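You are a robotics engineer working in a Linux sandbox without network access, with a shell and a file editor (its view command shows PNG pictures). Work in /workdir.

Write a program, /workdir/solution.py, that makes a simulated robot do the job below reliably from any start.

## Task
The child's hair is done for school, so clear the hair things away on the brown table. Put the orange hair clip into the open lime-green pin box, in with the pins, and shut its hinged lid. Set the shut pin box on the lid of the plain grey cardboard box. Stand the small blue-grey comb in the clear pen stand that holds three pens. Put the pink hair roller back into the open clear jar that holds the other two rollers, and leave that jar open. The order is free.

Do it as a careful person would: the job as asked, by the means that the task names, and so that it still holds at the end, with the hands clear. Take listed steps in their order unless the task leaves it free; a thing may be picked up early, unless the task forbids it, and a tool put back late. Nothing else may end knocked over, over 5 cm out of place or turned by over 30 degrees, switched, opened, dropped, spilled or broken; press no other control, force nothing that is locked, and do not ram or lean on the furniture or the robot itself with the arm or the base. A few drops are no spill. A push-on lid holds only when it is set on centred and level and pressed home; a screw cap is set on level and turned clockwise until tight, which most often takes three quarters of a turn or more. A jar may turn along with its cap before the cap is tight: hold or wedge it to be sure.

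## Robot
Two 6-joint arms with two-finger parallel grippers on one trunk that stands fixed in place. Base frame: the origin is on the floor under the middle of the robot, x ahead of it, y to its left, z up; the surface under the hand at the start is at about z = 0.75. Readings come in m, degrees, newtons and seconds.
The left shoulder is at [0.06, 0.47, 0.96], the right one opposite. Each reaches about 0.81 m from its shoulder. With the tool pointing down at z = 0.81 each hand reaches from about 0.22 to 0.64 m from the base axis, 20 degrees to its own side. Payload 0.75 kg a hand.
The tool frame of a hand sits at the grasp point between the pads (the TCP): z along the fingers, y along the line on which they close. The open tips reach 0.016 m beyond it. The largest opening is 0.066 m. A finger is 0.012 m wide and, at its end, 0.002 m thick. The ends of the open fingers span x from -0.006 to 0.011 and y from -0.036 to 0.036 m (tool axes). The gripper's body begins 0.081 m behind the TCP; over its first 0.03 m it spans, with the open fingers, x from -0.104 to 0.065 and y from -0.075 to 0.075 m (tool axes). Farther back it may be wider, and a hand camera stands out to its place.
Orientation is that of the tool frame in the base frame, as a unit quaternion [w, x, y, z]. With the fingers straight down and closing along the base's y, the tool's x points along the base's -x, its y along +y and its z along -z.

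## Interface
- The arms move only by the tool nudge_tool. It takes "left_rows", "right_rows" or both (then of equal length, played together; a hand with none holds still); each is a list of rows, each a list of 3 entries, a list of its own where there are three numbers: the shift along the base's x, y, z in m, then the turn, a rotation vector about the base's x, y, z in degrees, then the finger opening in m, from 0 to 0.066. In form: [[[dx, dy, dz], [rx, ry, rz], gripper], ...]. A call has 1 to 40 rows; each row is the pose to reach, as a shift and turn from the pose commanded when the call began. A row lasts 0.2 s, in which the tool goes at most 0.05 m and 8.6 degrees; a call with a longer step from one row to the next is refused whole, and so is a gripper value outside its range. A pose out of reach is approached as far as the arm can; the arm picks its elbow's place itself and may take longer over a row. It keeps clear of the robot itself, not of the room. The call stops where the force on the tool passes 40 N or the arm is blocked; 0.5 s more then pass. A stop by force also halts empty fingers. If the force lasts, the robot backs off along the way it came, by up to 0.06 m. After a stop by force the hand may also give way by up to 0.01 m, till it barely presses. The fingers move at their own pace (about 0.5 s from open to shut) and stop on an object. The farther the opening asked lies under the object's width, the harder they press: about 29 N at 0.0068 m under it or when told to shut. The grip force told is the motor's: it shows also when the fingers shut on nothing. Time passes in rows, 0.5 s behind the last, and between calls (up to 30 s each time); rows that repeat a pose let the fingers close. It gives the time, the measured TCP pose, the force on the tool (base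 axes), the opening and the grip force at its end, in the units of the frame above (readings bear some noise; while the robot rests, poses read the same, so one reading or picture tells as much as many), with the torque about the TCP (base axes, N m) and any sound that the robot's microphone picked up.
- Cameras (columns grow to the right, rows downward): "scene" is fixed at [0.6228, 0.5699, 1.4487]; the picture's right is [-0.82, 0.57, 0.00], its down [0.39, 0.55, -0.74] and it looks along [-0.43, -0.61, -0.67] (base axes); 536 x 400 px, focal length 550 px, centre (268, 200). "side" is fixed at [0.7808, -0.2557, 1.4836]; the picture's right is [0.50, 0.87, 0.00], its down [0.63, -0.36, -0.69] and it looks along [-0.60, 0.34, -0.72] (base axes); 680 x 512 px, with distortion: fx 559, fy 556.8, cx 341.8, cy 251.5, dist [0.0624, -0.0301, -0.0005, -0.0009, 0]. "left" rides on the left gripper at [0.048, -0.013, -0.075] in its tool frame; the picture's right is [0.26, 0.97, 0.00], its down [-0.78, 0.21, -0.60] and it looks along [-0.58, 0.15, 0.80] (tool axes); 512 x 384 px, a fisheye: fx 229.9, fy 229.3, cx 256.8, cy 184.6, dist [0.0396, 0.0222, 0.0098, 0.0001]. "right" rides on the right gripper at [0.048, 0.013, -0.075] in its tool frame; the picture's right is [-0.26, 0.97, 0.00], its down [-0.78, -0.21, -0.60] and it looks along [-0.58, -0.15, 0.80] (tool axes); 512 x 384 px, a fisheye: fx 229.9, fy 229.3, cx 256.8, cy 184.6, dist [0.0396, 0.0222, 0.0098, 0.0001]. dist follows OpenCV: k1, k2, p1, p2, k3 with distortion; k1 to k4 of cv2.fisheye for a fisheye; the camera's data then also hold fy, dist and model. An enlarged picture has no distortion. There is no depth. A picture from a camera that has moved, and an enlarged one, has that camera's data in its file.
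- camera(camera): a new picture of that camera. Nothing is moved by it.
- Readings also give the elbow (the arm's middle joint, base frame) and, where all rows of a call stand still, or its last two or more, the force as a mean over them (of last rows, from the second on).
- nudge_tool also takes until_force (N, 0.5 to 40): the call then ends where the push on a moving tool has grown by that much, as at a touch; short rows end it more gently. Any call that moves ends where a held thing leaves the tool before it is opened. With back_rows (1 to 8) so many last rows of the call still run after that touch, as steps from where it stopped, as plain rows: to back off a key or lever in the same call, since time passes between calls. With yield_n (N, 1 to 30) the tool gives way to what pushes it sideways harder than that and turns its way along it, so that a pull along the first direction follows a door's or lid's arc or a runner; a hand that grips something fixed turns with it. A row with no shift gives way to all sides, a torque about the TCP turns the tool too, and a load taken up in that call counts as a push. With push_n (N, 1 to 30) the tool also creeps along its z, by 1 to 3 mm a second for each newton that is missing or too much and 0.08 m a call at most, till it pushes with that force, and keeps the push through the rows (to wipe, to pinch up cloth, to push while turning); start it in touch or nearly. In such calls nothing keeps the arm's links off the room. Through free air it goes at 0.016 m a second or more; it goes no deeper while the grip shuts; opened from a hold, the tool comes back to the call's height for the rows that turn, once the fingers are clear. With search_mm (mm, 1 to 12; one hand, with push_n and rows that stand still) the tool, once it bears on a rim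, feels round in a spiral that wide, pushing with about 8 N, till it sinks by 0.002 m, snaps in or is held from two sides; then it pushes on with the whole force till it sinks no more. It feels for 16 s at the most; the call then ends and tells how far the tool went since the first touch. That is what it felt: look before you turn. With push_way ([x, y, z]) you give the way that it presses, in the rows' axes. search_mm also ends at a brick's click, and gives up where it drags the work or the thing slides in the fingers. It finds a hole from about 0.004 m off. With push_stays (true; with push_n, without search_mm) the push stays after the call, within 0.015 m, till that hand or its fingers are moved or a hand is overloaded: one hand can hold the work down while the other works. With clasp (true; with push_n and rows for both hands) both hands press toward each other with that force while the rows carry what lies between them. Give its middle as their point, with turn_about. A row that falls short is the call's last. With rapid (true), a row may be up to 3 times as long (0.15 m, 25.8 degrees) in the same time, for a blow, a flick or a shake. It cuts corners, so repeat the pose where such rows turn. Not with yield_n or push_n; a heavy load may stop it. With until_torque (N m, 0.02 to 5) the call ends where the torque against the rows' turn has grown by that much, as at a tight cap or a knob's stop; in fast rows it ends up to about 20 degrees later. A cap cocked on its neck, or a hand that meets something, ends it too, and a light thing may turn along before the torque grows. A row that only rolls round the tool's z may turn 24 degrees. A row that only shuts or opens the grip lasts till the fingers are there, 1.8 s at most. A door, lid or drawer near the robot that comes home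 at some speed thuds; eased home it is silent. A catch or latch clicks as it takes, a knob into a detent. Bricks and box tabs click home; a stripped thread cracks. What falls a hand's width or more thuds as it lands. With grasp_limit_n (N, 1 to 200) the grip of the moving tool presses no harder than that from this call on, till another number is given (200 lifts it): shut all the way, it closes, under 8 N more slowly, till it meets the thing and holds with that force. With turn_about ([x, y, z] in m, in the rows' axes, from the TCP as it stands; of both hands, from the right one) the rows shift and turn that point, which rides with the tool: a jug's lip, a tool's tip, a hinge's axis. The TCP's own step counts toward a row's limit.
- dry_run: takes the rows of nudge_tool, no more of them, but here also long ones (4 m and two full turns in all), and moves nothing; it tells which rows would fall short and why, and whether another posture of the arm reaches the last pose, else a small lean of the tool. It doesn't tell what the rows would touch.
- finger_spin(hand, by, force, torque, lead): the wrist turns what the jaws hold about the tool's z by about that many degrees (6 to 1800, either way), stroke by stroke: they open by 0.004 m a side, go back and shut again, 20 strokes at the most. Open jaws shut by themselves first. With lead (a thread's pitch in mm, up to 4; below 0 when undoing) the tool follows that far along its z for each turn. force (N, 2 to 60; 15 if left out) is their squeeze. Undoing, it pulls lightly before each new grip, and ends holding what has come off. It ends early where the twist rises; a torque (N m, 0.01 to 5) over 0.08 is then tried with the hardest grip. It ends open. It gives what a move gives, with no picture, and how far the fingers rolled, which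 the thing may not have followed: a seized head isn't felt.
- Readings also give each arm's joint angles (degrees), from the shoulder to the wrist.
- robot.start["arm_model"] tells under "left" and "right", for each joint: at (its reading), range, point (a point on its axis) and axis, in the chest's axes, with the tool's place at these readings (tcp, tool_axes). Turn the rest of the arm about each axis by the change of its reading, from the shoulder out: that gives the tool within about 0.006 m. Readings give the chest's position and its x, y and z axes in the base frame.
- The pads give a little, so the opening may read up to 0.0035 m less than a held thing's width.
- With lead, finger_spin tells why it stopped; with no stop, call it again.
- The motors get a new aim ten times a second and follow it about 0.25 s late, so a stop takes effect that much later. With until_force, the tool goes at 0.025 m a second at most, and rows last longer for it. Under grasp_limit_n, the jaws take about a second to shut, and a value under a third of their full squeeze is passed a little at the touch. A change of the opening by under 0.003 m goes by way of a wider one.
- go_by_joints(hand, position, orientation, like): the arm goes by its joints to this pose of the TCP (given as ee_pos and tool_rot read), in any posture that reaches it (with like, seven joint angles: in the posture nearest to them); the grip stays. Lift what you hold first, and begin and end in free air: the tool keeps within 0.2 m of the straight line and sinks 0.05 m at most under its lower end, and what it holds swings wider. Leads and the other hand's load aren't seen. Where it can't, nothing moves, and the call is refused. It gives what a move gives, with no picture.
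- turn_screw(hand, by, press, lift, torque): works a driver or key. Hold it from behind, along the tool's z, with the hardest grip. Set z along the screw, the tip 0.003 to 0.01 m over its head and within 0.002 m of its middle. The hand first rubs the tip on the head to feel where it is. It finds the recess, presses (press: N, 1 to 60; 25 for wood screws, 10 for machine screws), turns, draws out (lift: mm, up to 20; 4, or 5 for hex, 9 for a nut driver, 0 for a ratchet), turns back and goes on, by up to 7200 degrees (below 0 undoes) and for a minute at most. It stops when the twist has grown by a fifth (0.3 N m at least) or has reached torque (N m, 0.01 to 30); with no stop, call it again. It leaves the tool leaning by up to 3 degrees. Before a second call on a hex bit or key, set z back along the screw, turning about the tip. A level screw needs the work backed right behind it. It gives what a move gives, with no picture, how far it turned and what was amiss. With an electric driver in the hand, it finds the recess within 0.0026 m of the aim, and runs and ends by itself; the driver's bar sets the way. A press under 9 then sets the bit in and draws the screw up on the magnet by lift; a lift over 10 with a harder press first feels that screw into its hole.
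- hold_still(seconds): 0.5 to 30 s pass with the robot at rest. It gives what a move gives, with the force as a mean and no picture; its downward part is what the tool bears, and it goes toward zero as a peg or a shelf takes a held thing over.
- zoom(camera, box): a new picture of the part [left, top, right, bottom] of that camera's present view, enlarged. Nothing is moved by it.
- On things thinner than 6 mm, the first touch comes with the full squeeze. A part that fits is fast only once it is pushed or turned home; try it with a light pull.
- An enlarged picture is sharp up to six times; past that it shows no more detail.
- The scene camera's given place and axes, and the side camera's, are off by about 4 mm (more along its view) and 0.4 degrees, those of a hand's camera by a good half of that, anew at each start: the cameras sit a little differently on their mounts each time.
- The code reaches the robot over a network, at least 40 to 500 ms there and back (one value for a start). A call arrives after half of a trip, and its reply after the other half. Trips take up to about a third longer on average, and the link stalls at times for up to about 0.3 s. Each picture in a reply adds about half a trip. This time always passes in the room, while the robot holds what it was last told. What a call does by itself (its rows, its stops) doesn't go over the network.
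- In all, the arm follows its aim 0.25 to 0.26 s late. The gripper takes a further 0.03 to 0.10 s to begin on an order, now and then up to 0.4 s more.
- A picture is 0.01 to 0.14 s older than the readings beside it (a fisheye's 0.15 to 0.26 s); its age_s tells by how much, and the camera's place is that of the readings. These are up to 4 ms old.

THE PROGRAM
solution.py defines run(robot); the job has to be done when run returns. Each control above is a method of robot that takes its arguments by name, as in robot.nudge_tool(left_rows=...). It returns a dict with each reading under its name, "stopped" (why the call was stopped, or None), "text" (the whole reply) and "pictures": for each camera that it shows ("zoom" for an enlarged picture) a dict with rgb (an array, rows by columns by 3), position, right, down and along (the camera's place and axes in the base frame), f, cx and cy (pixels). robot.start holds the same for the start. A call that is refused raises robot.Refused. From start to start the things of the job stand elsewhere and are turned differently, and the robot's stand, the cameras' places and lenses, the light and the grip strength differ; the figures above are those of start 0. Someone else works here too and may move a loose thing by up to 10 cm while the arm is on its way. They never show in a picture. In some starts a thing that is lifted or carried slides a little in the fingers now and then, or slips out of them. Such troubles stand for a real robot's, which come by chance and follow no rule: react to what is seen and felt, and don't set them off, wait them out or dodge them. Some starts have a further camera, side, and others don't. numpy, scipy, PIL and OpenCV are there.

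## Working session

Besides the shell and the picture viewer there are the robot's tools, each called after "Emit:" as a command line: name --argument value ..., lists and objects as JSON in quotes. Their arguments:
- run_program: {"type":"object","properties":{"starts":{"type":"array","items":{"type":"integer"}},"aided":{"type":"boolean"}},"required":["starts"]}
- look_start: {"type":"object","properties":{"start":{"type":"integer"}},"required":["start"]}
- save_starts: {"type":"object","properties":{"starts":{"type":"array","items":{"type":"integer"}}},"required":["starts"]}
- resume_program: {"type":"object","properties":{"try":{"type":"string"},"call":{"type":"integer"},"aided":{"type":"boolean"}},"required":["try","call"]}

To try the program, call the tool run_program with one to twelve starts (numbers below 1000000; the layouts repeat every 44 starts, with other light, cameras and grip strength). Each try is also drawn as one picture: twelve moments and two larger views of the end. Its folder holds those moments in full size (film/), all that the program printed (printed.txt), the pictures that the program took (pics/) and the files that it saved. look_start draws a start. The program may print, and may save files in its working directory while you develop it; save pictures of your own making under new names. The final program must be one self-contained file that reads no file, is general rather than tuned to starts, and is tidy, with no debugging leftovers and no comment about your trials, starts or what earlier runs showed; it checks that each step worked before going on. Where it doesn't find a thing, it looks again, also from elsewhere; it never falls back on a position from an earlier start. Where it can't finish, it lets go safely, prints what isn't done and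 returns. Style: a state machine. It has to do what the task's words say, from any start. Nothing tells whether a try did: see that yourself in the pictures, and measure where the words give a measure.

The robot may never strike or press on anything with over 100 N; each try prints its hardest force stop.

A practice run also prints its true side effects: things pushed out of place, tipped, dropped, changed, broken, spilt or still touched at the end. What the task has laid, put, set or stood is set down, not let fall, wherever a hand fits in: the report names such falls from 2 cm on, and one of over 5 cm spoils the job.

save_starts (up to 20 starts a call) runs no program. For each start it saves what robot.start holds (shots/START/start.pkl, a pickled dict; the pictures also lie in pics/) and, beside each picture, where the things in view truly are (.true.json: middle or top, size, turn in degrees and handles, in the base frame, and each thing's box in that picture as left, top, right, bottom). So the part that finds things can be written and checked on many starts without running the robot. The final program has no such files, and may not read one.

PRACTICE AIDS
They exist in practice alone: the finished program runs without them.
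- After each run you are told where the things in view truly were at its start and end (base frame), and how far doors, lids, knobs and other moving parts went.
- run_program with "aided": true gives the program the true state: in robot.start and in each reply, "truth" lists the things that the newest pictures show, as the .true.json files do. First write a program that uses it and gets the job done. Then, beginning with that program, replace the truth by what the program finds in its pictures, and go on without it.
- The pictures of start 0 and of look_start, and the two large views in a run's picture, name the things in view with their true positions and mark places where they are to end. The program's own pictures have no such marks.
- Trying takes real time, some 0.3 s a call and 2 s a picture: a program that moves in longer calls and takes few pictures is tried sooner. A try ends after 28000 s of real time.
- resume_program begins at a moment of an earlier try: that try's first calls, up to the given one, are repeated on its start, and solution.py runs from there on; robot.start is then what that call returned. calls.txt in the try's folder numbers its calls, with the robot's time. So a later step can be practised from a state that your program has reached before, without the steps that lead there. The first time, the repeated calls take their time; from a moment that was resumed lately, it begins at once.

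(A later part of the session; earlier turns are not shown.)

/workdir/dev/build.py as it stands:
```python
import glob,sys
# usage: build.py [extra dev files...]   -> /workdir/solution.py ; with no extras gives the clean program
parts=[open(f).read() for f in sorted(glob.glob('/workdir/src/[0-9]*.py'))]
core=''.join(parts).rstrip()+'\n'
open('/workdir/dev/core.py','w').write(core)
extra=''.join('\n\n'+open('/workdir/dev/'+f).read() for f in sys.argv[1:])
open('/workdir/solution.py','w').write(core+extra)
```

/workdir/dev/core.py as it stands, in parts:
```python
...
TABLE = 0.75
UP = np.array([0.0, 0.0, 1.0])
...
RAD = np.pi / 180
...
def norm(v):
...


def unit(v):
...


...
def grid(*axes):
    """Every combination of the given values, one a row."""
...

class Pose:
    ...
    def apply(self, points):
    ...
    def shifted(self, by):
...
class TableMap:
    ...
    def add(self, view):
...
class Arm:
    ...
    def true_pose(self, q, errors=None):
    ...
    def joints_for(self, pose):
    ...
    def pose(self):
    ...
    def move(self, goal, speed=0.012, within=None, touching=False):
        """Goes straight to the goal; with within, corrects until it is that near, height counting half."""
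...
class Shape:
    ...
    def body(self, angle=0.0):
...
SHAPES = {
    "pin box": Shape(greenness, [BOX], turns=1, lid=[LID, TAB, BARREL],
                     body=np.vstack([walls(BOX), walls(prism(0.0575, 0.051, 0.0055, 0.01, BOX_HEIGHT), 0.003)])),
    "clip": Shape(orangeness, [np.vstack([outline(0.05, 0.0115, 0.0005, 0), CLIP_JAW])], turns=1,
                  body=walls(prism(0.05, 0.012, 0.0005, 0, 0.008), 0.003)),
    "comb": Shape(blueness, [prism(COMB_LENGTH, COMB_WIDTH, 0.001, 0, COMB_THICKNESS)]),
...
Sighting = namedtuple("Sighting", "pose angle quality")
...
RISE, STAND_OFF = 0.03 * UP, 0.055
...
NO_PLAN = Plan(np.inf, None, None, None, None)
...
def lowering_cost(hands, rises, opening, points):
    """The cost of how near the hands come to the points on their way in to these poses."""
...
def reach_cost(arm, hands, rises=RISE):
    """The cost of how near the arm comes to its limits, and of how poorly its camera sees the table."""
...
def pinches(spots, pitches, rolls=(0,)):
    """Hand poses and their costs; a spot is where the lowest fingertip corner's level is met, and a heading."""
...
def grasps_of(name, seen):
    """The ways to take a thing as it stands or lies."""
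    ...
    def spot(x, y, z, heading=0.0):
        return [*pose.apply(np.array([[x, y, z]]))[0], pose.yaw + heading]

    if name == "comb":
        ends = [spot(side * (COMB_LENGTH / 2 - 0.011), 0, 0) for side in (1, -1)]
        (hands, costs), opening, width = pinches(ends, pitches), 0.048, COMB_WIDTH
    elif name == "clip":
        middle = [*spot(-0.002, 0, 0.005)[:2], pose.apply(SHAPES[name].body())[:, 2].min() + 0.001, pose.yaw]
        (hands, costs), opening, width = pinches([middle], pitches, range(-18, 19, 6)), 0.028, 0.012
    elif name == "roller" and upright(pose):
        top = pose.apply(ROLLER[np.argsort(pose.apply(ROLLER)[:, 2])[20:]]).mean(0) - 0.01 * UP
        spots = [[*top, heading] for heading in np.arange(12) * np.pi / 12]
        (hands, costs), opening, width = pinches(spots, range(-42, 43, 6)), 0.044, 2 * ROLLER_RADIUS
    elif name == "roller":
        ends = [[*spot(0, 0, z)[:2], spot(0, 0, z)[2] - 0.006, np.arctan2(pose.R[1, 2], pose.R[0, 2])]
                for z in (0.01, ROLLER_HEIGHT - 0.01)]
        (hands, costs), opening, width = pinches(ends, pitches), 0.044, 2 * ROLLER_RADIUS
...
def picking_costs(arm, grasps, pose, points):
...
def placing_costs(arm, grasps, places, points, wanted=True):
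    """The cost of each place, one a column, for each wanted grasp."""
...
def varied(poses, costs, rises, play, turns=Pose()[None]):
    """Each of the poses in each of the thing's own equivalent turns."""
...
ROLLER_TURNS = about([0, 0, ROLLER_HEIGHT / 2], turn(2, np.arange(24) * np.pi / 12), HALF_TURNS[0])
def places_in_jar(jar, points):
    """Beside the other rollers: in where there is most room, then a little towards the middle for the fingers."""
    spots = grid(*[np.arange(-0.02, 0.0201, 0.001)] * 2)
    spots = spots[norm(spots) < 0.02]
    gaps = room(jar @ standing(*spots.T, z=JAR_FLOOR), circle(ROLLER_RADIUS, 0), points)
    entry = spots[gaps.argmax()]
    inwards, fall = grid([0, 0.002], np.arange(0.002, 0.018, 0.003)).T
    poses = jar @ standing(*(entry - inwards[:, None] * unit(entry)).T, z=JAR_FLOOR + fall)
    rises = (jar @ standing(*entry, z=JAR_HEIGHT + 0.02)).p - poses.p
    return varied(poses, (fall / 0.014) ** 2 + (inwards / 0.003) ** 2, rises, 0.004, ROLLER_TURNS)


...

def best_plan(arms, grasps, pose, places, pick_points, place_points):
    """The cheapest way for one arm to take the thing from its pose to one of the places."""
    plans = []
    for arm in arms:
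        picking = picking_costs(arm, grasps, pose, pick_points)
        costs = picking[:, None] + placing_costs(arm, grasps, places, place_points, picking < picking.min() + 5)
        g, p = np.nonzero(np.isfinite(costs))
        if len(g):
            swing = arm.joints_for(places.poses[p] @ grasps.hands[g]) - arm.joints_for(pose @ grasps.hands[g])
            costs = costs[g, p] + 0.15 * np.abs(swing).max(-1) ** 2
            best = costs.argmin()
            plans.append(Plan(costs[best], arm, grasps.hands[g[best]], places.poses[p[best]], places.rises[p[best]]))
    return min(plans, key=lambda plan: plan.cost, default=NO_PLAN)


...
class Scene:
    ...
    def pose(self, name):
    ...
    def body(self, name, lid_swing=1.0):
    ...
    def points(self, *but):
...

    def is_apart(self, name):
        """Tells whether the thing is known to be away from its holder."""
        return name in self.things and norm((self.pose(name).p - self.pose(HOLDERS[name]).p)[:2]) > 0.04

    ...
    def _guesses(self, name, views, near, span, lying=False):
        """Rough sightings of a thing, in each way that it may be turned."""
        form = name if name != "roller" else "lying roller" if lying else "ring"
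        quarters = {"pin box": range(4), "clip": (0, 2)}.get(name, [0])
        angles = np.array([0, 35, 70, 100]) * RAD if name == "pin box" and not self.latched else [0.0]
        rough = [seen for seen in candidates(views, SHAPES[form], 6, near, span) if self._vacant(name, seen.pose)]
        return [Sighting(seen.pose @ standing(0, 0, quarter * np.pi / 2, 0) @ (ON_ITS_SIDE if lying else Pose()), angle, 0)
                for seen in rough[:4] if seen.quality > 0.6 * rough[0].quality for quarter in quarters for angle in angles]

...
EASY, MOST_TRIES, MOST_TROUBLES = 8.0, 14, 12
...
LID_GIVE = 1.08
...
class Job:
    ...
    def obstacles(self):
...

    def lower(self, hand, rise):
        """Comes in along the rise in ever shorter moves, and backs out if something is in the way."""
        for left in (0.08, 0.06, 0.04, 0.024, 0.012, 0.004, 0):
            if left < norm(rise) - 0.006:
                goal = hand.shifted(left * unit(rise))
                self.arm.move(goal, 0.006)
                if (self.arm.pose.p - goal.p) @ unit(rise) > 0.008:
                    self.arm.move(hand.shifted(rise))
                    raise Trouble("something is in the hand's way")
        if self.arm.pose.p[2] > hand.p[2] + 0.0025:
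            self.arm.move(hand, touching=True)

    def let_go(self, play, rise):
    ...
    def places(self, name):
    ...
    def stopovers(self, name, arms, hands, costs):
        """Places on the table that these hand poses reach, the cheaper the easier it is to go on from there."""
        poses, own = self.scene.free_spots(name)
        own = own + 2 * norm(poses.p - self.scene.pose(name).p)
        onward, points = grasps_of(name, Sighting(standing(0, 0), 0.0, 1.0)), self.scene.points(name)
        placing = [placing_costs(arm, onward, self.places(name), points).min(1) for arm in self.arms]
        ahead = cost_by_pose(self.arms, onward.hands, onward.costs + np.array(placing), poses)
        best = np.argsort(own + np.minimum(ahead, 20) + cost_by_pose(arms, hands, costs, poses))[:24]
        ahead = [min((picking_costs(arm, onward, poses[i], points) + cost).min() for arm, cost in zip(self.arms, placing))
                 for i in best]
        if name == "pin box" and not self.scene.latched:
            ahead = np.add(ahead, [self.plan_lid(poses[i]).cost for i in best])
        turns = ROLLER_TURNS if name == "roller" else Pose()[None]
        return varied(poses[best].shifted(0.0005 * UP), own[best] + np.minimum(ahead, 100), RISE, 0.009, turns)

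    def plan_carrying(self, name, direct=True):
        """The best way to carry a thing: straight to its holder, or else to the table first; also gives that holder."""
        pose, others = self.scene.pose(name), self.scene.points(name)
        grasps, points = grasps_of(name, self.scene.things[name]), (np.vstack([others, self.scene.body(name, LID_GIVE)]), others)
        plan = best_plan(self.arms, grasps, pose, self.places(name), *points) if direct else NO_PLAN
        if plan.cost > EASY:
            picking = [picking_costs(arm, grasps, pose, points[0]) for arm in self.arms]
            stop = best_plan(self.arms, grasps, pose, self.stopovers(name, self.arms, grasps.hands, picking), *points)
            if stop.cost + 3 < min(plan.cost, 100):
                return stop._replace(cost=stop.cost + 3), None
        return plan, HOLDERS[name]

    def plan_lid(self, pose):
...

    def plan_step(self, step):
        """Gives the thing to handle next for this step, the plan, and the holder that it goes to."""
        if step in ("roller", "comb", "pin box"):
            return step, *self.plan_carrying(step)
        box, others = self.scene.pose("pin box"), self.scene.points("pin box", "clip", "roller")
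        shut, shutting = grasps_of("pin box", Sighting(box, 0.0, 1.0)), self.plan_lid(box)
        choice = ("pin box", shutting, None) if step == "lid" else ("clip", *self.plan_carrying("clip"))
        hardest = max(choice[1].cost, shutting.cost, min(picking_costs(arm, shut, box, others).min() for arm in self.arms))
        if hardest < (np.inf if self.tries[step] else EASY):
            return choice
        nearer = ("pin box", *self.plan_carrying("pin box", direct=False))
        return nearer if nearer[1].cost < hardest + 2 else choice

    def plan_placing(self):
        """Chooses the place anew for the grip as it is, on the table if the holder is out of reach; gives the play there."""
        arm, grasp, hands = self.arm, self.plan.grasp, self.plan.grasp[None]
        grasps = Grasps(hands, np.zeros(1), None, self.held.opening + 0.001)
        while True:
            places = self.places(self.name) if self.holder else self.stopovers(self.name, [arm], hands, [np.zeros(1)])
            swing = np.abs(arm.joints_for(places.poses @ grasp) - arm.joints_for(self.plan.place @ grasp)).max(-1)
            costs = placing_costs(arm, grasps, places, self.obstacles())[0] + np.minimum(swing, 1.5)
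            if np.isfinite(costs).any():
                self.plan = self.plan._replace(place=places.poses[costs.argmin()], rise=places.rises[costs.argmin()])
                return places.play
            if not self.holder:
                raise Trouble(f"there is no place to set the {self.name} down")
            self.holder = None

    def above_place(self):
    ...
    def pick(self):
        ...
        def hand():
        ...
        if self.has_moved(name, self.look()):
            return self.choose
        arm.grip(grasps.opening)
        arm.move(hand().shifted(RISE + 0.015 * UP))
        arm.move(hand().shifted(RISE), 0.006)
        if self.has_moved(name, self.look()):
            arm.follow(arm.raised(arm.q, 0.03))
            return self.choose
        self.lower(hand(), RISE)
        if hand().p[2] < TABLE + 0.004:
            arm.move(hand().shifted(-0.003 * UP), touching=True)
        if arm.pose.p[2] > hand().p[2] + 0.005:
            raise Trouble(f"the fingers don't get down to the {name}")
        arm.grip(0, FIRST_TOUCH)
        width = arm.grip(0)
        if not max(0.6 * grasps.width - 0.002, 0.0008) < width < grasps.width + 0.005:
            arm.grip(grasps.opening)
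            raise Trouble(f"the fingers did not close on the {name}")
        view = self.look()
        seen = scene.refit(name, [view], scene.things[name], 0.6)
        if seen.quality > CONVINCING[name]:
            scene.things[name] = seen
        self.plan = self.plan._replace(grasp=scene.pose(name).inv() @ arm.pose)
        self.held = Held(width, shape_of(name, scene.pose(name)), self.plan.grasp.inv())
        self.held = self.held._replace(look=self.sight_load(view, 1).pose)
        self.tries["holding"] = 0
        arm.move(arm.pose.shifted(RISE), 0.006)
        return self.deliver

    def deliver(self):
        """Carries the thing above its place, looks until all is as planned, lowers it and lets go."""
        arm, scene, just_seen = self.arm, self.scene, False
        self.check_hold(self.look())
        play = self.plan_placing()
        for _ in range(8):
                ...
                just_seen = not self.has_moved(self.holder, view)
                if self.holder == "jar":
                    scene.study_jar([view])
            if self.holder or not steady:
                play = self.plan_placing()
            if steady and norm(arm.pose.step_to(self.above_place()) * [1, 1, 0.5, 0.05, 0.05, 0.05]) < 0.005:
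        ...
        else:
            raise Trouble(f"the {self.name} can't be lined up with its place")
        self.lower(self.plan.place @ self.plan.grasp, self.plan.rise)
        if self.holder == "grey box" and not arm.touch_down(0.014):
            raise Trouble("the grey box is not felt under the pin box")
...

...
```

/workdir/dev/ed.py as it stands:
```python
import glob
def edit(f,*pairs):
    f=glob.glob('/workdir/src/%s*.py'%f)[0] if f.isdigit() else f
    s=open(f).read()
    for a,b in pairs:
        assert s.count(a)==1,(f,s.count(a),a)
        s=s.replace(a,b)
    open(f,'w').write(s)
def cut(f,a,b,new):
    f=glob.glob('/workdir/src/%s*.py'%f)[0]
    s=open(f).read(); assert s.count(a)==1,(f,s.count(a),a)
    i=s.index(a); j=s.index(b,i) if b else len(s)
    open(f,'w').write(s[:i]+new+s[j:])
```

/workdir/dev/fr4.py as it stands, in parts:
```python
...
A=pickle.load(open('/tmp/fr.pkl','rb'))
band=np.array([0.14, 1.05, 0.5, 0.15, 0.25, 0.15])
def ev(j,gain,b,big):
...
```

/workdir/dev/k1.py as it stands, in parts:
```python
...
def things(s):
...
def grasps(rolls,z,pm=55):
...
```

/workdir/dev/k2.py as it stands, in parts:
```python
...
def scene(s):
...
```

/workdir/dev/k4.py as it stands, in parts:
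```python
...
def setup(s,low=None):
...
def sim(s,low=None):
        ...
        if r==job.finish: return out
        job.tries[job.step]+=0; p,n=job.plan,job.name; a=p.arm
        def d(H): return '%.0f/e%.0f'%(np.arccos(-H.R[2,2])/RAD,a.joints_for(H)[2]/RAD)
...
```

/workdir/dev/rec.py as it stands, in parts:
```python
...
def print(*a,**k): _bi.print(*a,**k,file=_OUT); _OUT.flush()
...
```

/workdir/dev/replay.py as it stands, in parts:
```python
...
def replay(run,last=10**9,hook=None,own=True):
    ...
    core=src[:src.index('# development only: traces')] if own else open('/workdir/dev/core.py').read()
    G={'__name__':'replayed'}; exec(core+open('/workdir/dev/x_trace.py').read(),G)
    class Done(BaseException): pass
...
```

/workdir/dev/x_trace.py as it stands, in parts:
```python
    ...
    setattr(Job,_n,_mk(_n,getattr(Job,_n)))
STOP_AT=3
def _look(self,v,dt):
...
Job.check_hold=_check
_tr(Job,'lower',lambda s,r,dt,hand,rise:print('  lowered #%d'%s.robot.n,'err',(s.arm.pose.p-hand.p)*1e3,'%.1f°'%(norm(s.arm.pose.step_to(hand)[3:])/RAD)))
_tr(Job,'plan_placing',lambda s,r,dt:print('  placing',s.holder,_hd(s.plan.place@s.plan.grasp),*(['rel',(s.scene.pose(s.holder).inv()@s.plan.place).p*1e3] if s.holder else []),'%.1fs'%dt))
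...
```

```bash
cd /workdir/dev; cat > /tmp/e1.py <<'EOF'
from ed import *
edit('30',
("[0.14, 1.05, 0.5, 0.15, 0.25, 0.15]","[0.13, 1.3, 0.38, 0.13, 0.2, 0.15]"))
edit('60',
("range(-18, 19, 6)), 0.028","range(-8, 9, 4)), 0.028"),
("""    inwards, fall = grid([0, 0.002], np.arange(0.002, 0.018, 0.003)).T
""","""    inwards, fall = grid([0, 0.002], np.arange(0.002, 0.024, 0.003)).T
"""),
("""    return varied(poses, (fall / 0.014) ** 2 + (inwards / 0.003) ** 2, rises, 0.004, ROLLER_TURNS)
""","""    return varied(poses, (fall / 0.014) ** 2 + 7 * (fall > 0.018) + (inwards / 0.003) ** 2, rises, 0.004, ROLLER_TURNS)
"""),
('''def best_plan(arms, grasps, pose, places, pick_points, place_points):
''','''def sway_cost(arm, start, end, grasp):
    """The cost of how far a load that could spill tips half way between these joint positions."""
    tilt = np.arccos(np.clip((arm.true_pose((start + end) / 2).R[..., 2, :] * grasp.R[..., 2, :]).sum(-1), -1, 1))
    return np.where(tilt < 35 * RAD, (tilt / (12 * RAD)) ** 2, np.inf)


def best_plan(arms, grasps, pose, places, pick_points, place_points, spills):
'''),
('''            swing = arm.joints_for(places.poses[p] @ grasps.hands[g]) - arm.joints_for(pose @ grasps.hands[g])
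            costs = costs[g, p] + 0.15 * np.abs(swing).max(-1) ** 2
''','''            start, end = (arm.joints_for(at @ grasps.hands[g]) for at in (pose, places.poses[p]))
            costs = costs[g, p] + 0.15 * np.abs(end - start).max(-1) ** 2
            if spills:
                costs += sway_cost(arm, start, end, grasps.hands[g])
'''))
edit('70',
('''    def is_apart(self, name):
''','''    def could_spill(self, name):
        return name == "pin box" and not self.latched

    def is_apart(self, name):
'''),
('''if name == "pin box" and not self.latched else [0.0]''','''if self.could_spill(name) else [0.0]'''))
edit('80',
('''    def lower(self, hand, rise):
        """Comes in along the rise in ever shorter moves, and backs out if something is in the way."""
        for left in (0.08, 0.06, 0.04, 0.024, 0.012, 0.004, 0):
            if left < norm(rise) - 0.006:
''','''    def lower(self, hand, rise, press=0.0):
        """Comes in along the rise in ever shorter moves, and backs out if something is in the way."""
        distance = (self.arm.pose.p - hand.p) @ unit(rise)
        for left in (0.08, 0.06, 0.04, 0.024, 0.012, 0.004, 0):
            if left < distance - 0.007:
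'''),
('''        if self.arm.pose.p[2] > hand.p[2] + 0.0025:
            self.arm.move(hand, touching=True)
''','''        if press or self.arm.pose.p[2] > hand.p[2] + 0.0025:
            self.arm.move(hand.shifted(-press * UP), touching=True)

    def pass_rim(self):
        """Takes the roller past the jar's rim nearer the middle, and only then over to its spot."""
        inwards = 0.6 * (self.scene.pose("jar").p - self.plan.place.p) * [1, 1, 0]
        self.arm.move(self.above_place().shifted(inwards))
        self.arm.move(self.above_place().shifted(inwards - 0.028 * UP), 0.006)
        self.arm.move(self.above_place().shifted(-0.035 * UP), 0.004, within=0.0015)
'''),
('''        if name == "pin box" and not self.scene.latched:
            ahead''','''        if self.scene.could_spill(name):
            ahead'''),
('''        grasps, points = grasps_of(name, self.scene.things[name]), (np.vstack([others, self.scene.body(name, LID_GIVE)]), others)
        plan = best_plan(self.arms, grasps, pose, self.places(name), *points) if direct else NO_PLAN
        if plan.cost > EASY:
            picking = [picking_costs(arm, grasps, pose, points[0]) for arm in self.arms]
            stop = best_plan(self.arms, grasps, pose, self.stopovers(name, self.arms, grasps.hands, picking), *points)
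''','''        grasps, around = grasps_of(name, self.scene.things[name]), np.vstack([others, self.scene.body(name, LID_GIVE)])
        terms = around, others, self.scene.could_spill(name)
        plan = best_plan(self.arms, grasps, pose, self.places(name), *terms) if direct else NO_PLAN
        if plan.cost > EASY:
            picking = [picking_costs(arm, grasps, pose, around) for arm in self.arms]
            stop = best_plan(self.arms, grasps, pose, self.stopovers(name, self.arms, grasps.hands, picking), *terms)
'''),
('''        hardest = max(choice[1].cost, shutting.cost, min(picking_costs(arm, shut, box, others).min() for arm in self.arms))
        if hardest < (np.inf if self.tries[step] else EASY):
            return choice
''','''        hardest = max(choice[1].cost, shutting.cost, min(picking_costs(arm, shut, box, others).min() for arm in self.arms))
        if hardest < (np.inf if self.tries[step] else EASY) or self.tries["open box"] > 2:
            return choice
'''),
('''            swing = np.abs(arm.joints_for(places.poses @ grasp) - arm.joints_for(self.plan.place @ grasp)).max(-1)
            costs = placing_costs(arm, grasps, places, self.obstacles())[0] + np.minimum(swing, 1.5)
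''','''            joints = arm.joints_for(places.poses @ grasp)
            swing = np.abs(joints - arm.joints_for(self.plan.place @ grasp)).max(-1)
            costs = placing_costs(arm, grasps, places, self.obstacles())[0] + np.minimum(swing, 1.5)
            if self.scene.could_spill(self.name):
                costs += sway_cost(arm, arm.q, joints, grasp)
'''),
('''        self.lower(hand(), RISE)
        if hand().p[2] < TABLE + 0.004:
            arm.move(hand().shifted(-0.003 * UP), touching=True)
''','''        self.lower(hand(), RISE, press=0.003 if scene.body(name)[:, 2].max() < TABLE + 0.01 else 0)
'''),
('''        self.tries["holding"] = 0
''','''        self.tries["holding"] = 0
        self.tries["open box"] += scene.could_spill(name)
'''),
('''        self.lower(self.plan.place @ self.plan.grasp, self.plan.rise)
''','''        if self.holder == "jar":
            self.pass_rim()
        self.lower(self.plan.place @ self.plan.grasp, self.plan.rise)
'''))
edit('/workdir/dev/k4.py',("        job.tries[job.step]+=0;","        job.tries['open box']+=bool(job.plan.grasp is not None and sc.could_spill(job.name));"))
edit('/workdir/dev/x_trace.py',("STOP_AT=3","STOP_AT=7"),("lambda s,r,dt,hand,rise:print('  lowered","lambda s,r,dt,hand,rise,*a:print('  lowered"))
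EOF
python3 - < /tmp/e1.py && python3 build.py x_trace.py rec.py && export OMP_NUM_THREADS=1 && (python3 k4.py 'range(0,22)' > /tmp/a.txt & python3 k4.py 'range(22,44)' > /tmp/b.txt; wait); cat /tmp/a.txt /tmp/b.txt > /tmp/new2.txt; sed -E 's/ [0-9]+\/e[0-9]+(>[0-9]+\/e[0-9]+)?//g' /tmp/new2.txt | cut -c1-170
```

```text
 0 | ller l 5.7 | comb l 3.2 | clip r 2.8 | lid r 0.5 | box l 4.5
 1 | ller* r 9.1 | ller l 5.6 | comb l 2.7 | box* r 11.3 | clip r 2.5 | lid r 0.4 | box l 5.3
 2 | ller l 6.2 | comb l 3.2 | clip r 3.0 | lid r 0.4 | box l 5.5
 3 | ller l 7.7 | comb l 2.7 | box* r 8.9 | clip r 3.2 | lid r 1.9 | box l 4.7
 4 | ller* r 8.9 | ller l 5.6 | comb l 2.7 | clip r 3.7 | lid r 0.6 | box* r 9.1 | box l 5.2
 5 | ller* r 9.0 | ller l 5.7 | comb l 3.0 | clip r 2.9 | lid r 0.4 | box r 5.0
 6 | ller* r 8.9 | ller l 5.9 | comb l 2.7 | clip r 5.2 | lid r 1.2 | box* r 10.0 | box l 4.9
 7 | ller* r 8.9 | ller l 5.7 | comb l 2.7 | clip r 4.3 | lid r 0.9 | box* r 9.2 | box l 4.5
 8 | ller l 5.4 | comb l 3.0 | clip r 3.2 | lid r 0.4 | box r 5.0
 9 | ller l 5.6 | comb l 3.2 | clip r 2.9 | lid l 0.4 | box l 7.3
10 | ller l 5.8 | comb l 3.2 | clip r 4.4 | lid l 0.4 | box* l 8.5 | box l 4.8
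11 | ller* r 8.8 | ller l 5.6 | comb l 2.7 | clip r 4.6 | lid r 0.5 | box* r 9.1 | box l 4.7
12 | ller l 6.2 | comb l 3.2 | clip r 3.4 | lid r 0.5 | box r 4.7
13 | ller l 5.8 | comb l 2.7 | box* r 9.4 | clip r 2.6 | lid l 0.8 | box l 4.7
14 | ller l 5.7 | comb l 3.2 | clip r 2.9 | lid r 0.4 | box r 6.6
15 | ller l 5.5 | comb l 3.2 | clip r 2.6 | lid r 0.4 | box r 5.2
16 | ller l 5.6 | comb l 3.2 | clip r 2.9 | lid r 1.5 | box r 4.9
17 | ller l 7.5 | comb l 2.8 | box* l 7.3 | clip r 5.6 | lid l 0.9 | box l 4.6
18 | ller* r 9.0 | ller l 5.6 | comb l 2.7 | box* r 10.6 | clip r 6.9 | lid r 0.4 | box l 5.9
19 | ller* r 8.9 | ller l 5.6 | comb l 2.7 | box* r 7.6 | clip r 3.8 | lid l 0.6 | box l 5.8
20 | ller* r 8.8 | ller l 5.6 | comb l 2.7 | box* r 9.9 | clip r 4.8 | lid l 0.6 | box l 5.2
21 | ller* r 9.0 | ller l 5.7 | comb l 3.0 | clip r 2.6 | lid r 0.6 | box r 4.6
22 | ller l 6.1 | comb l 3.2 | box* r 5.1 | box* r 4.8 | box* r 4.8 TROUBLE no way is seen to put the clip into the pin box
23 | ller l 5.6 | comb l 4.8 | clip r 3.0 | lid r 0.9 | box* r 8.0 | box l 4.4
24 | comb l 2.8 | clip r 15.1 | lid r 0.5 | ller l 21.6 TROUBLE no way is seen to set the pin box on the grey box
25 | ller l 5.6 | comb l 2.8 | clip r 3.1 | lid r 1.0 | box* r 9.2 | box l 5.5
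26 | ller l 8.9 | comb l 2.8 | box* r 10.5 | clip r 5.3 | lid l 0.7 | box l 5.0
27 | ller l 5.6 | comb l 2.7 | clip r 3.4 | lid r 0.4 | box* r 8.8 | box l 5.1
28 | ller* r 9.7 | ller l 5.6 | comb l 2.7 | clip r 3.8 | lid r 0.4 | box* r 8.1 | box l 4.7
29 | ller l 5.9 | comb l 2.7 | clip r 2.4 | lid l 2.6 | box l 4.8
30 | ller* r 9.0 | ller l 5.7 | comb l 2.7 | box* r 8.9 | clip r 2.8 | lid r 0.4 | box l 4.7
31 | ller l 5.8 | comb l 2.7 | clip r 2.8 | lid r 0.4 | box* r 8.5 | box l 4.7
32 | ller l 7.2 | comb l 2.8 | box* r 6.3 | clip r 3.0 | lid l 0.6 | box l 5.1
33 | ller* r 8.9 | ller l 6.0 | comb l 2.7 | box* r 7.2 | clip r 3.1 | lid r 0.4 | box l 4.8
34 | ller* r 9.6 | ller l 6.0 | comb l 2.8 | box* r 6.6 | clip r 3.1 | lid r 0.4 | box l 5.3
35 | ller l 5.6 | comb l 2.8 | box* r 7.4 | box* l 5.8 | box* r 5.0 TROUBLE no way is seen to put the clip into the pin box
36 | ller* r 8.9 | ller l 5.7 | comb l 2.8 | clip r 3.5 | lid r 0.4 | box* r 8.9 | box l 4.7
37 | ller l 6.1 | comb l 2.7 | clip r 3.8 | lid r 0.4 | box* r 8.6 | box l 4.7
38 | ller l 5.4 | comb l 2.7 | box* r 5.7 | box* r 5.0 | box* r 5.0 TROUBLE no way is seen to put the clip into the pin box
39 | ller* r 9.0 | ller l 5.6 | comb l 2.7 | clip r 3.8 | lid r 5.3 | box* r 9.4 | box l 4.8
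40 | ller l 5.4 | comb l 3.2 | clip r 3.9 | lid r 0.4 | box r 6.3
41 | ller l 5.8 | comb l 2.7 | clip r 2.8 | lid r 0.9 | box* r 11.6 | box l 7.5
42 | ller l 6.2 | comb l 3.2 | clip r 3.2 | lid r 0.4 | box l 4.5
43 | ller l 8.8 | comb l 2.7 | clip r 5.0 | lid r 1.2 | box* r 11.1 | box l 4.8
```

```bash
cd /workdir/dev; cat > k6.py <<'EOF'
from k4 import *
for s in eval(sys.argv[1]):
    job=setup(s); sc=job.scene; pose=sc.pose('clip')
    print(s,'clip',(pose.p[:2]*1e3).round(),round(pose.yaw/RAD),{k:round(1e3*cKDTree(sc.body(k)[:,:2]).query(sc.body('clip')[:,:2])[0].min()) for k in sc.things if k!='clip'},'clutter',round(1e3*cKDTree(sc.clutter[:,:2]).query(sc.body('clip')[:,:2])[0].min()))
    pts=sc.points('clip','roller','comb','pin box')
    mid=[*pose.apply(np.array([[-0.002,0,0]]))[0][:2],TABLE+0.001,pose.yaw]
    for a in job.arms:
        out=[]
        for roll in (0,4,8,12,16,20):
            hands,c=pinches([mid],range(-50,51,5),(-roll,roll))
            r=reach_cost(a,hands); l=lowering_cost(hands,RISE,0.028,pts); t=r+l; i=t.argmin()
            out.append('r%d: %.1f/%.1f e%.0f'%(roll,r.min(),t.min(),a.joints_for(hands[i])[2]/RAD))
        hands,c=pinches([mid[:3]+[pose.yaw+np.pi/2]],range(-50,51,5))
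        r=reach_cost(a,hands); l=lowering_cost(hands,RISE,0.066,pts)
        print('  ',a.name,*out,'| lengthwise %.1f/%.1f'%(r.min(),(r+l).min()))
EOF
python3 k6.py '[22,35,38,18,17,24]'; grep -A1 "plan clip clip" ../runs/031_start38/out.txt | cut -c1-160;  grep -A1 "plan clip clip" ../runs/031_start18/out.txt | cut -c1-160
```

```text
22 clip [ 233. -108.] 90 {'pin box': 99, 'comb': 269, 'grey box': 271, 'roller': 57, 'jar': 212, 'stand': 317} clutter 55
   left r0: 0.0/inf e11 r4: 0.0/inf e11 r8: 0.0/inf e11 r12: 0.0/2.5 e54 r16: 0.0/0.4 e59 r20: 0.0/0.3 e64 | lengthwise 2.9/inf
   right r0: 0.0/inf e138 r4: 0.0/inf e140 r8: 0.0/inf e141 r12: 0.0/2.1 e103 r16: 0.0/0.3 e87 r20: 0.0/0.2 e80 | lengthwise 0.0/0.1
35 clip [ 665. -156.] 157 {'pin box': 154, 'comb': 446, 'grey box': 296, 'roller': 306, 'jar': 325, 'stand': 453} clutter 468
   left r0: inf/inf e11 r4: inf/inf e11 r8: inf/inf e11 r12: inf/inf e11 r16: inf/inf e11 r20: inf/inf e11 | lengthwise inf/inf
   right r0: inf/inf e11 r4: inf/inf e11 r8: inf/inf e11 r12: 1.7/2.5 e45 r16: 0.9/1.2 e51 r20: 0.5/0.7 e56 | lengthwise 1.7/3.5
38 clip [521. -22.] 138 {'pin box': 53, 'comb': 200, 'grey box': 138, 'roller': 113, 'jar': 84, 'stand': 208} clutter 327
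   left r0: 0.7/7.1 e39 r4: 0.4/4.6 e49 r8: 0.1/3.2 e48 r12: 0.1/2.1 e55 r16: 0.2/1.7 e54 r20: 0.1/1.5 e55 | lengthwise inf/inf
   right r0: inf/inf e11 r4: inf/inf e11 r8: inf/inf e11 r12: inf/inf e11 r16: 2.3/2.4 e43 r20: 0.5/0.6 e52 | lengthwise 0.5/0.6
18 clip [ 663. -113.] 2 {'pin box': 62, 'comb': 338, 'grey box': 151, 'roller': 82, 'jar': 196, 'stand': 323} clutter 466
   left r0: inf/inf e11 r4: inf/inf e11 r8: inf/inf e11 r12: inf/inf e11 r16: inf/inf e11 r20: inf/inf e11 | lengthwise inf/inf
   right r0: 1.2/3.0 e54 r4: 0.9/2.4 e52 r8: 0.7/2.0 e55 r12: 0.5/1.4 e49 r16: 0.5/1.0 e53 r20: 0.5/0.7 e56 | lengthwise inf/inf
17 clip [ 442. -100.] -122 {'pin box': 115, 'comb': 258, 'grey box': 243, 'roller': 32, 'jar': 186, 'stand': 296} clutter 252
   left r0: inf/inf e11 r4: inf/inf e11 r8: inf/inf e11 r12: inf/inf e11 r16: inf/inf e11 r20: inf/inf e11 | lengthwise 0.4/1.2
   right r0: 0.0/0.1 e93 r4: 0.0/0.1 e91 r8: 0.0/0.1 e95 r12: 0.0/0.1 e98 r16: 0.0/0.1 e96 r20: 0.0/0.1 e95 | lengthwise 0.0/0.1
24 clip [ 656. -175.] -142 {'pin box': 23, 'comb': 365, 'grey box': 232, 'roller': 177, 'jar': 254, 'stand': 381} clutter 461
   left r0: inf/inf e11 r4: inf/inf e11 r8: inf/inf e11 r12: inf/inf e11 r16: inf/inf e11 r20: inf/inf e11 | lengthwise inf/inf
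   right r0: 0.1/0.2 e63 r4: 0.1/0.2 e64 r8: 0.1/0.3 e60 r12: 0.1/0.4 e58 r16: 0.1/0.6 e57 r20: 0.2/0.8 e54 | lengthwise inf/inf
  plan clip clip -> pin box left 6.9 (523,-26,6) tilt 32 az -22 cam up => (306,76,22) tilt 22 az 122 cam up
== pick clip call 88
  plan clip clip -> pin box right 9.7 (670,-116,7) tilt 35 az 31 cam up => (548,-50,19) tilt 35 az 21 cam up
== pick clip call 159
--
  plan clip clip -> pin box right 7.4 (514,-13,9) tilt 27 az 71 cam up => (547,-48,17) tilt 27 az 28 cam up
== pick clip call 195
```

```bash
cd /workdir/dev; python3 - <<'EOF'
from ed import *
edit('60',("range(-8, 9, 4)), 0.028","range(-12, 13, 4)), 0.028"))
EOF
python3 build.py x_trace.py rec.py; export OMP_NUM_THREADS=1; python3 k4.py '[22,35]' & python3 k4.py '[38,18]'; wait
```

```text
22 | ller l 6.1 24/e87>24/e87 | comb l 3.2 10/e114>70/e134 | clip r 5.9 13/e98>13/e81 | lid r 0.4 15/e99 | box r 5.2 45/e129>45/e56
35 | ller l 5.6 24/e87>24/e101 | comb l 2.8 10/e110>70/e106 | box* r 7.4 18/e54>18/e57 | clip r 7.6 37/e45>35/e63 | lid l 1.5 32/e64 | box l 4.5 20/e59>20/e57
38 | ller l 5.4 24/e82>24/e86 | comb l 2.7 5/e96>75/e93 | box* r 5.7 6/e55>6/e60 | box* r 5.0 12/e70>12/e70 | box* r 5.0 12/e70>12/e70 TROUBLE no way is seen to put the clip into the pin box
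18 | ller* r 9.0 12/e62>12/e82 | ller l 5.6 24/e58>24/e70 | comb l 2.7 10/e80>70/e73 | box* r 10.6 18/e54>18/e82 | clip r 6.9 45/e52>34/e84 | lid r 0.4 30/e99 | box l 5.9 25/e58>25/e54
```

```bash
cd /workdir/dev; cat > k7.py <<'EOF'
from k4 import *
job=setup(int(sys.argv[1])); sc=job.scene
for n in('roller','comb'): del sc.things[n]; job.done.add(n)
print({k:((v.pose.p[:2]*1e3).round().tolist(),round(v.pose.yaw/RAD)) for k,v in sc.things.items()})
for k in range(3):
    g=grasps_of('clip',sc.things['clip']); pose=sc.pose('clip')
    for a in job.arms:
        pk=picking_costs(a,g,pose,sc.points('clip')); pk2=picking_costs(a,g,pose,sc.points('clip','pin box')); pl=placing_costs(a,g,job.places('clip'),sc.points('clip')).min(1)
        print(a.name,'pick %.1f nobox %.1f place %.1f both %.1f'%(pk.min(),pk2.min(),pl.min(),(pk+pl).min()))
    print('clip plan',job.plan_carrying('clip')[0].cost)
    p,_=job.plan_carrying('pin box',direct=False); print('box to',p.place.p*1e3,p.place.yaw/RAD,p.cost)
    sc.things['pin box']=sc.things['pin box']._replace(pose=p.place)
EOF
python3 k7.py 38
```

```text
{'pin box': ([515.0, -131.0], 111), 'clip': ([521.0, -22.0], 138), 'grey box': ([601.0, 163.0], 45), 'jar': ([460.0, 106.0], 45), 'stand': ([382.0, 212.0], 45)}
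left pick 3.5 nobox 3.5 place inf both inf
right pick inf nobox inf place 3.1 both inf
clip plan 12.040913688554555
box to [400.    0.  750.5] 180.0 5.668647690854111
left pick inf nobox 3.5 place 2.0 both inf
right pick inf nobox inf place 2.5 both inf
clip plan inf
box to [400.    0.  750.5] 180.0 4.975521775030331
left pick inf nobox 3.5 place 2.0 both inf
right pick inf nobox inf place 2.5 both inf
clip plan inf
box to [400.    0.  750.5] 180.0 4.975521775030331
```

```bash
cd /workdir/dev; python3 - <<'EOF'
from ed import *
edit('80',
('''            ahead = np.add(ahead, [self.plan_lid(poses[i]).cost for i in best])
''','''            ahead = np.add(ahead, [self.plan_lid(poses[i]).cost + self.hindrance(poses[i]) for i in best])
'''),
('''    def plan_step(self, step):
''','''    def least_picking_cost(self, name, seen, points):
        return min(picking_costs(arm, grasps_of(name, seen), seen.pose, points).min() for arm in self.arms)

    def hindrance(self, box):
        """How much harder the clip is to take with the open pin box at this pose."""
        if "clip" not in self.scene.things:
            return 0.0
        others = self.scene.points("pin box", "clip")
        crowded = np.vstack([others, box.apply(SHAPES["pin box"].body(self.scene.things["pin box"].angle))])
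        free, hindered = (min(self.least_picking_cost("clip", self.scene.things["clip"], p), 100) for p in (others, crowded))
        return hindered - free

    def plan_step(self, step):
'''),
('''        shut, shutting = grasps_of("pin box", Sighting(box, 0.0, 1.0)), self.plan_lid(box)
''','''        shutting = self.plan_lid(box)
'''),
('''min(picking_costs(arm, shut, box, others).min() for arm in self.arms))''','''self.least_picking_cost("pin box", Sighting(box, 0.0, 1.0), others))'''))
EOF
python3 build.py x_trace.py rec.py; export OMP_NUM_THREADS=1; time (python3 k4.py '[38,1,3,13,17,18,19,20]' >/tmp/a.txt & python3 k4.py '[26,30,32,33,34,35]' >/tmp/b.txt; wait); cat /tmp/a.txt /tmp/b.txt | sed -E 's/ [0-9]+\/e[0-9]+(>[0-9]+\/e[0-9]+)?//g'
```

```text
38 | ller l 5.4 | comb l 2.7 | box* r 6.0 | clip l 7.0 | lid r 0.4 | box l 4.7
 1 | ller* r 9.1 | ller l 5.6 | comb l 2.7 | box* r 11.3 | clip r 2.5 | lid r 0.4 | box l 5.3
 3 | ller l 7.7 | comb l 2.7 | box* r 8.9 | clip r 3.2 | lid r 1.9 | box l 4.7
13 | ller l 5.8 | comb l 2.7 | box* r 9.4 | clip r 2.6 | lid l 0.8 | box l 4.7
17 | ller l 7.5 | comb l 2.8 | box* l 7.3 | clip r 5.6 | lid l 0.9 | box l 4.6
18 | ller* r 9.0 | ller l 5.6 | comb l 2.7 | box* r 10.6 | clip r 6.9 | lid r 0.4 | box l 5.9
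19 | ller* r 8.9 | ller l 5.6 | comb l 2.7 | box* r 7.6 | clip r 3.8 | lid l 0.6 | box l 5.8
20 | ller* r 8.8 | ller l 5.6 | comb l 2.7 | box* r 9.9 | clip r 4.8 | lid l 0.6 | box l 5.2
26 | ller l 8.9 | comb l 2.8 | clip r 8.4 | lid r 0.8 | box* r 9.5 | box l 5.3
30 | ller* r 9.0 | ller l 5.7 | comb l 2.7 | box* r 8.9 | clip r 2.8 | lid r 0.4 | box l 4.7
32 | ller l 7.2 | comb l 2.8 | box* r 6.3 | clip r 3.0 | lid l 0.6 | box l 5.1
33 | ller* r 8.9 | ller l 6.0 | comb l 2.7 | box* r 7.2 | clip r 3.1 | lid r 0.4 | box l 4.8
34 | ller* r 9.6 | ller l 6.0 | comb l 2.8 | box* r 6.6 | clip r 3.1 | lid r 0.4 | box l 5.3
35 | ller l 5.6 | comb l 2.8 | box* r 7.4 | clip r 7.6 | lid l 1.5 | box l 4.5
real	1m12.142s
user	2m11.932s
sys	0m2.762s
```

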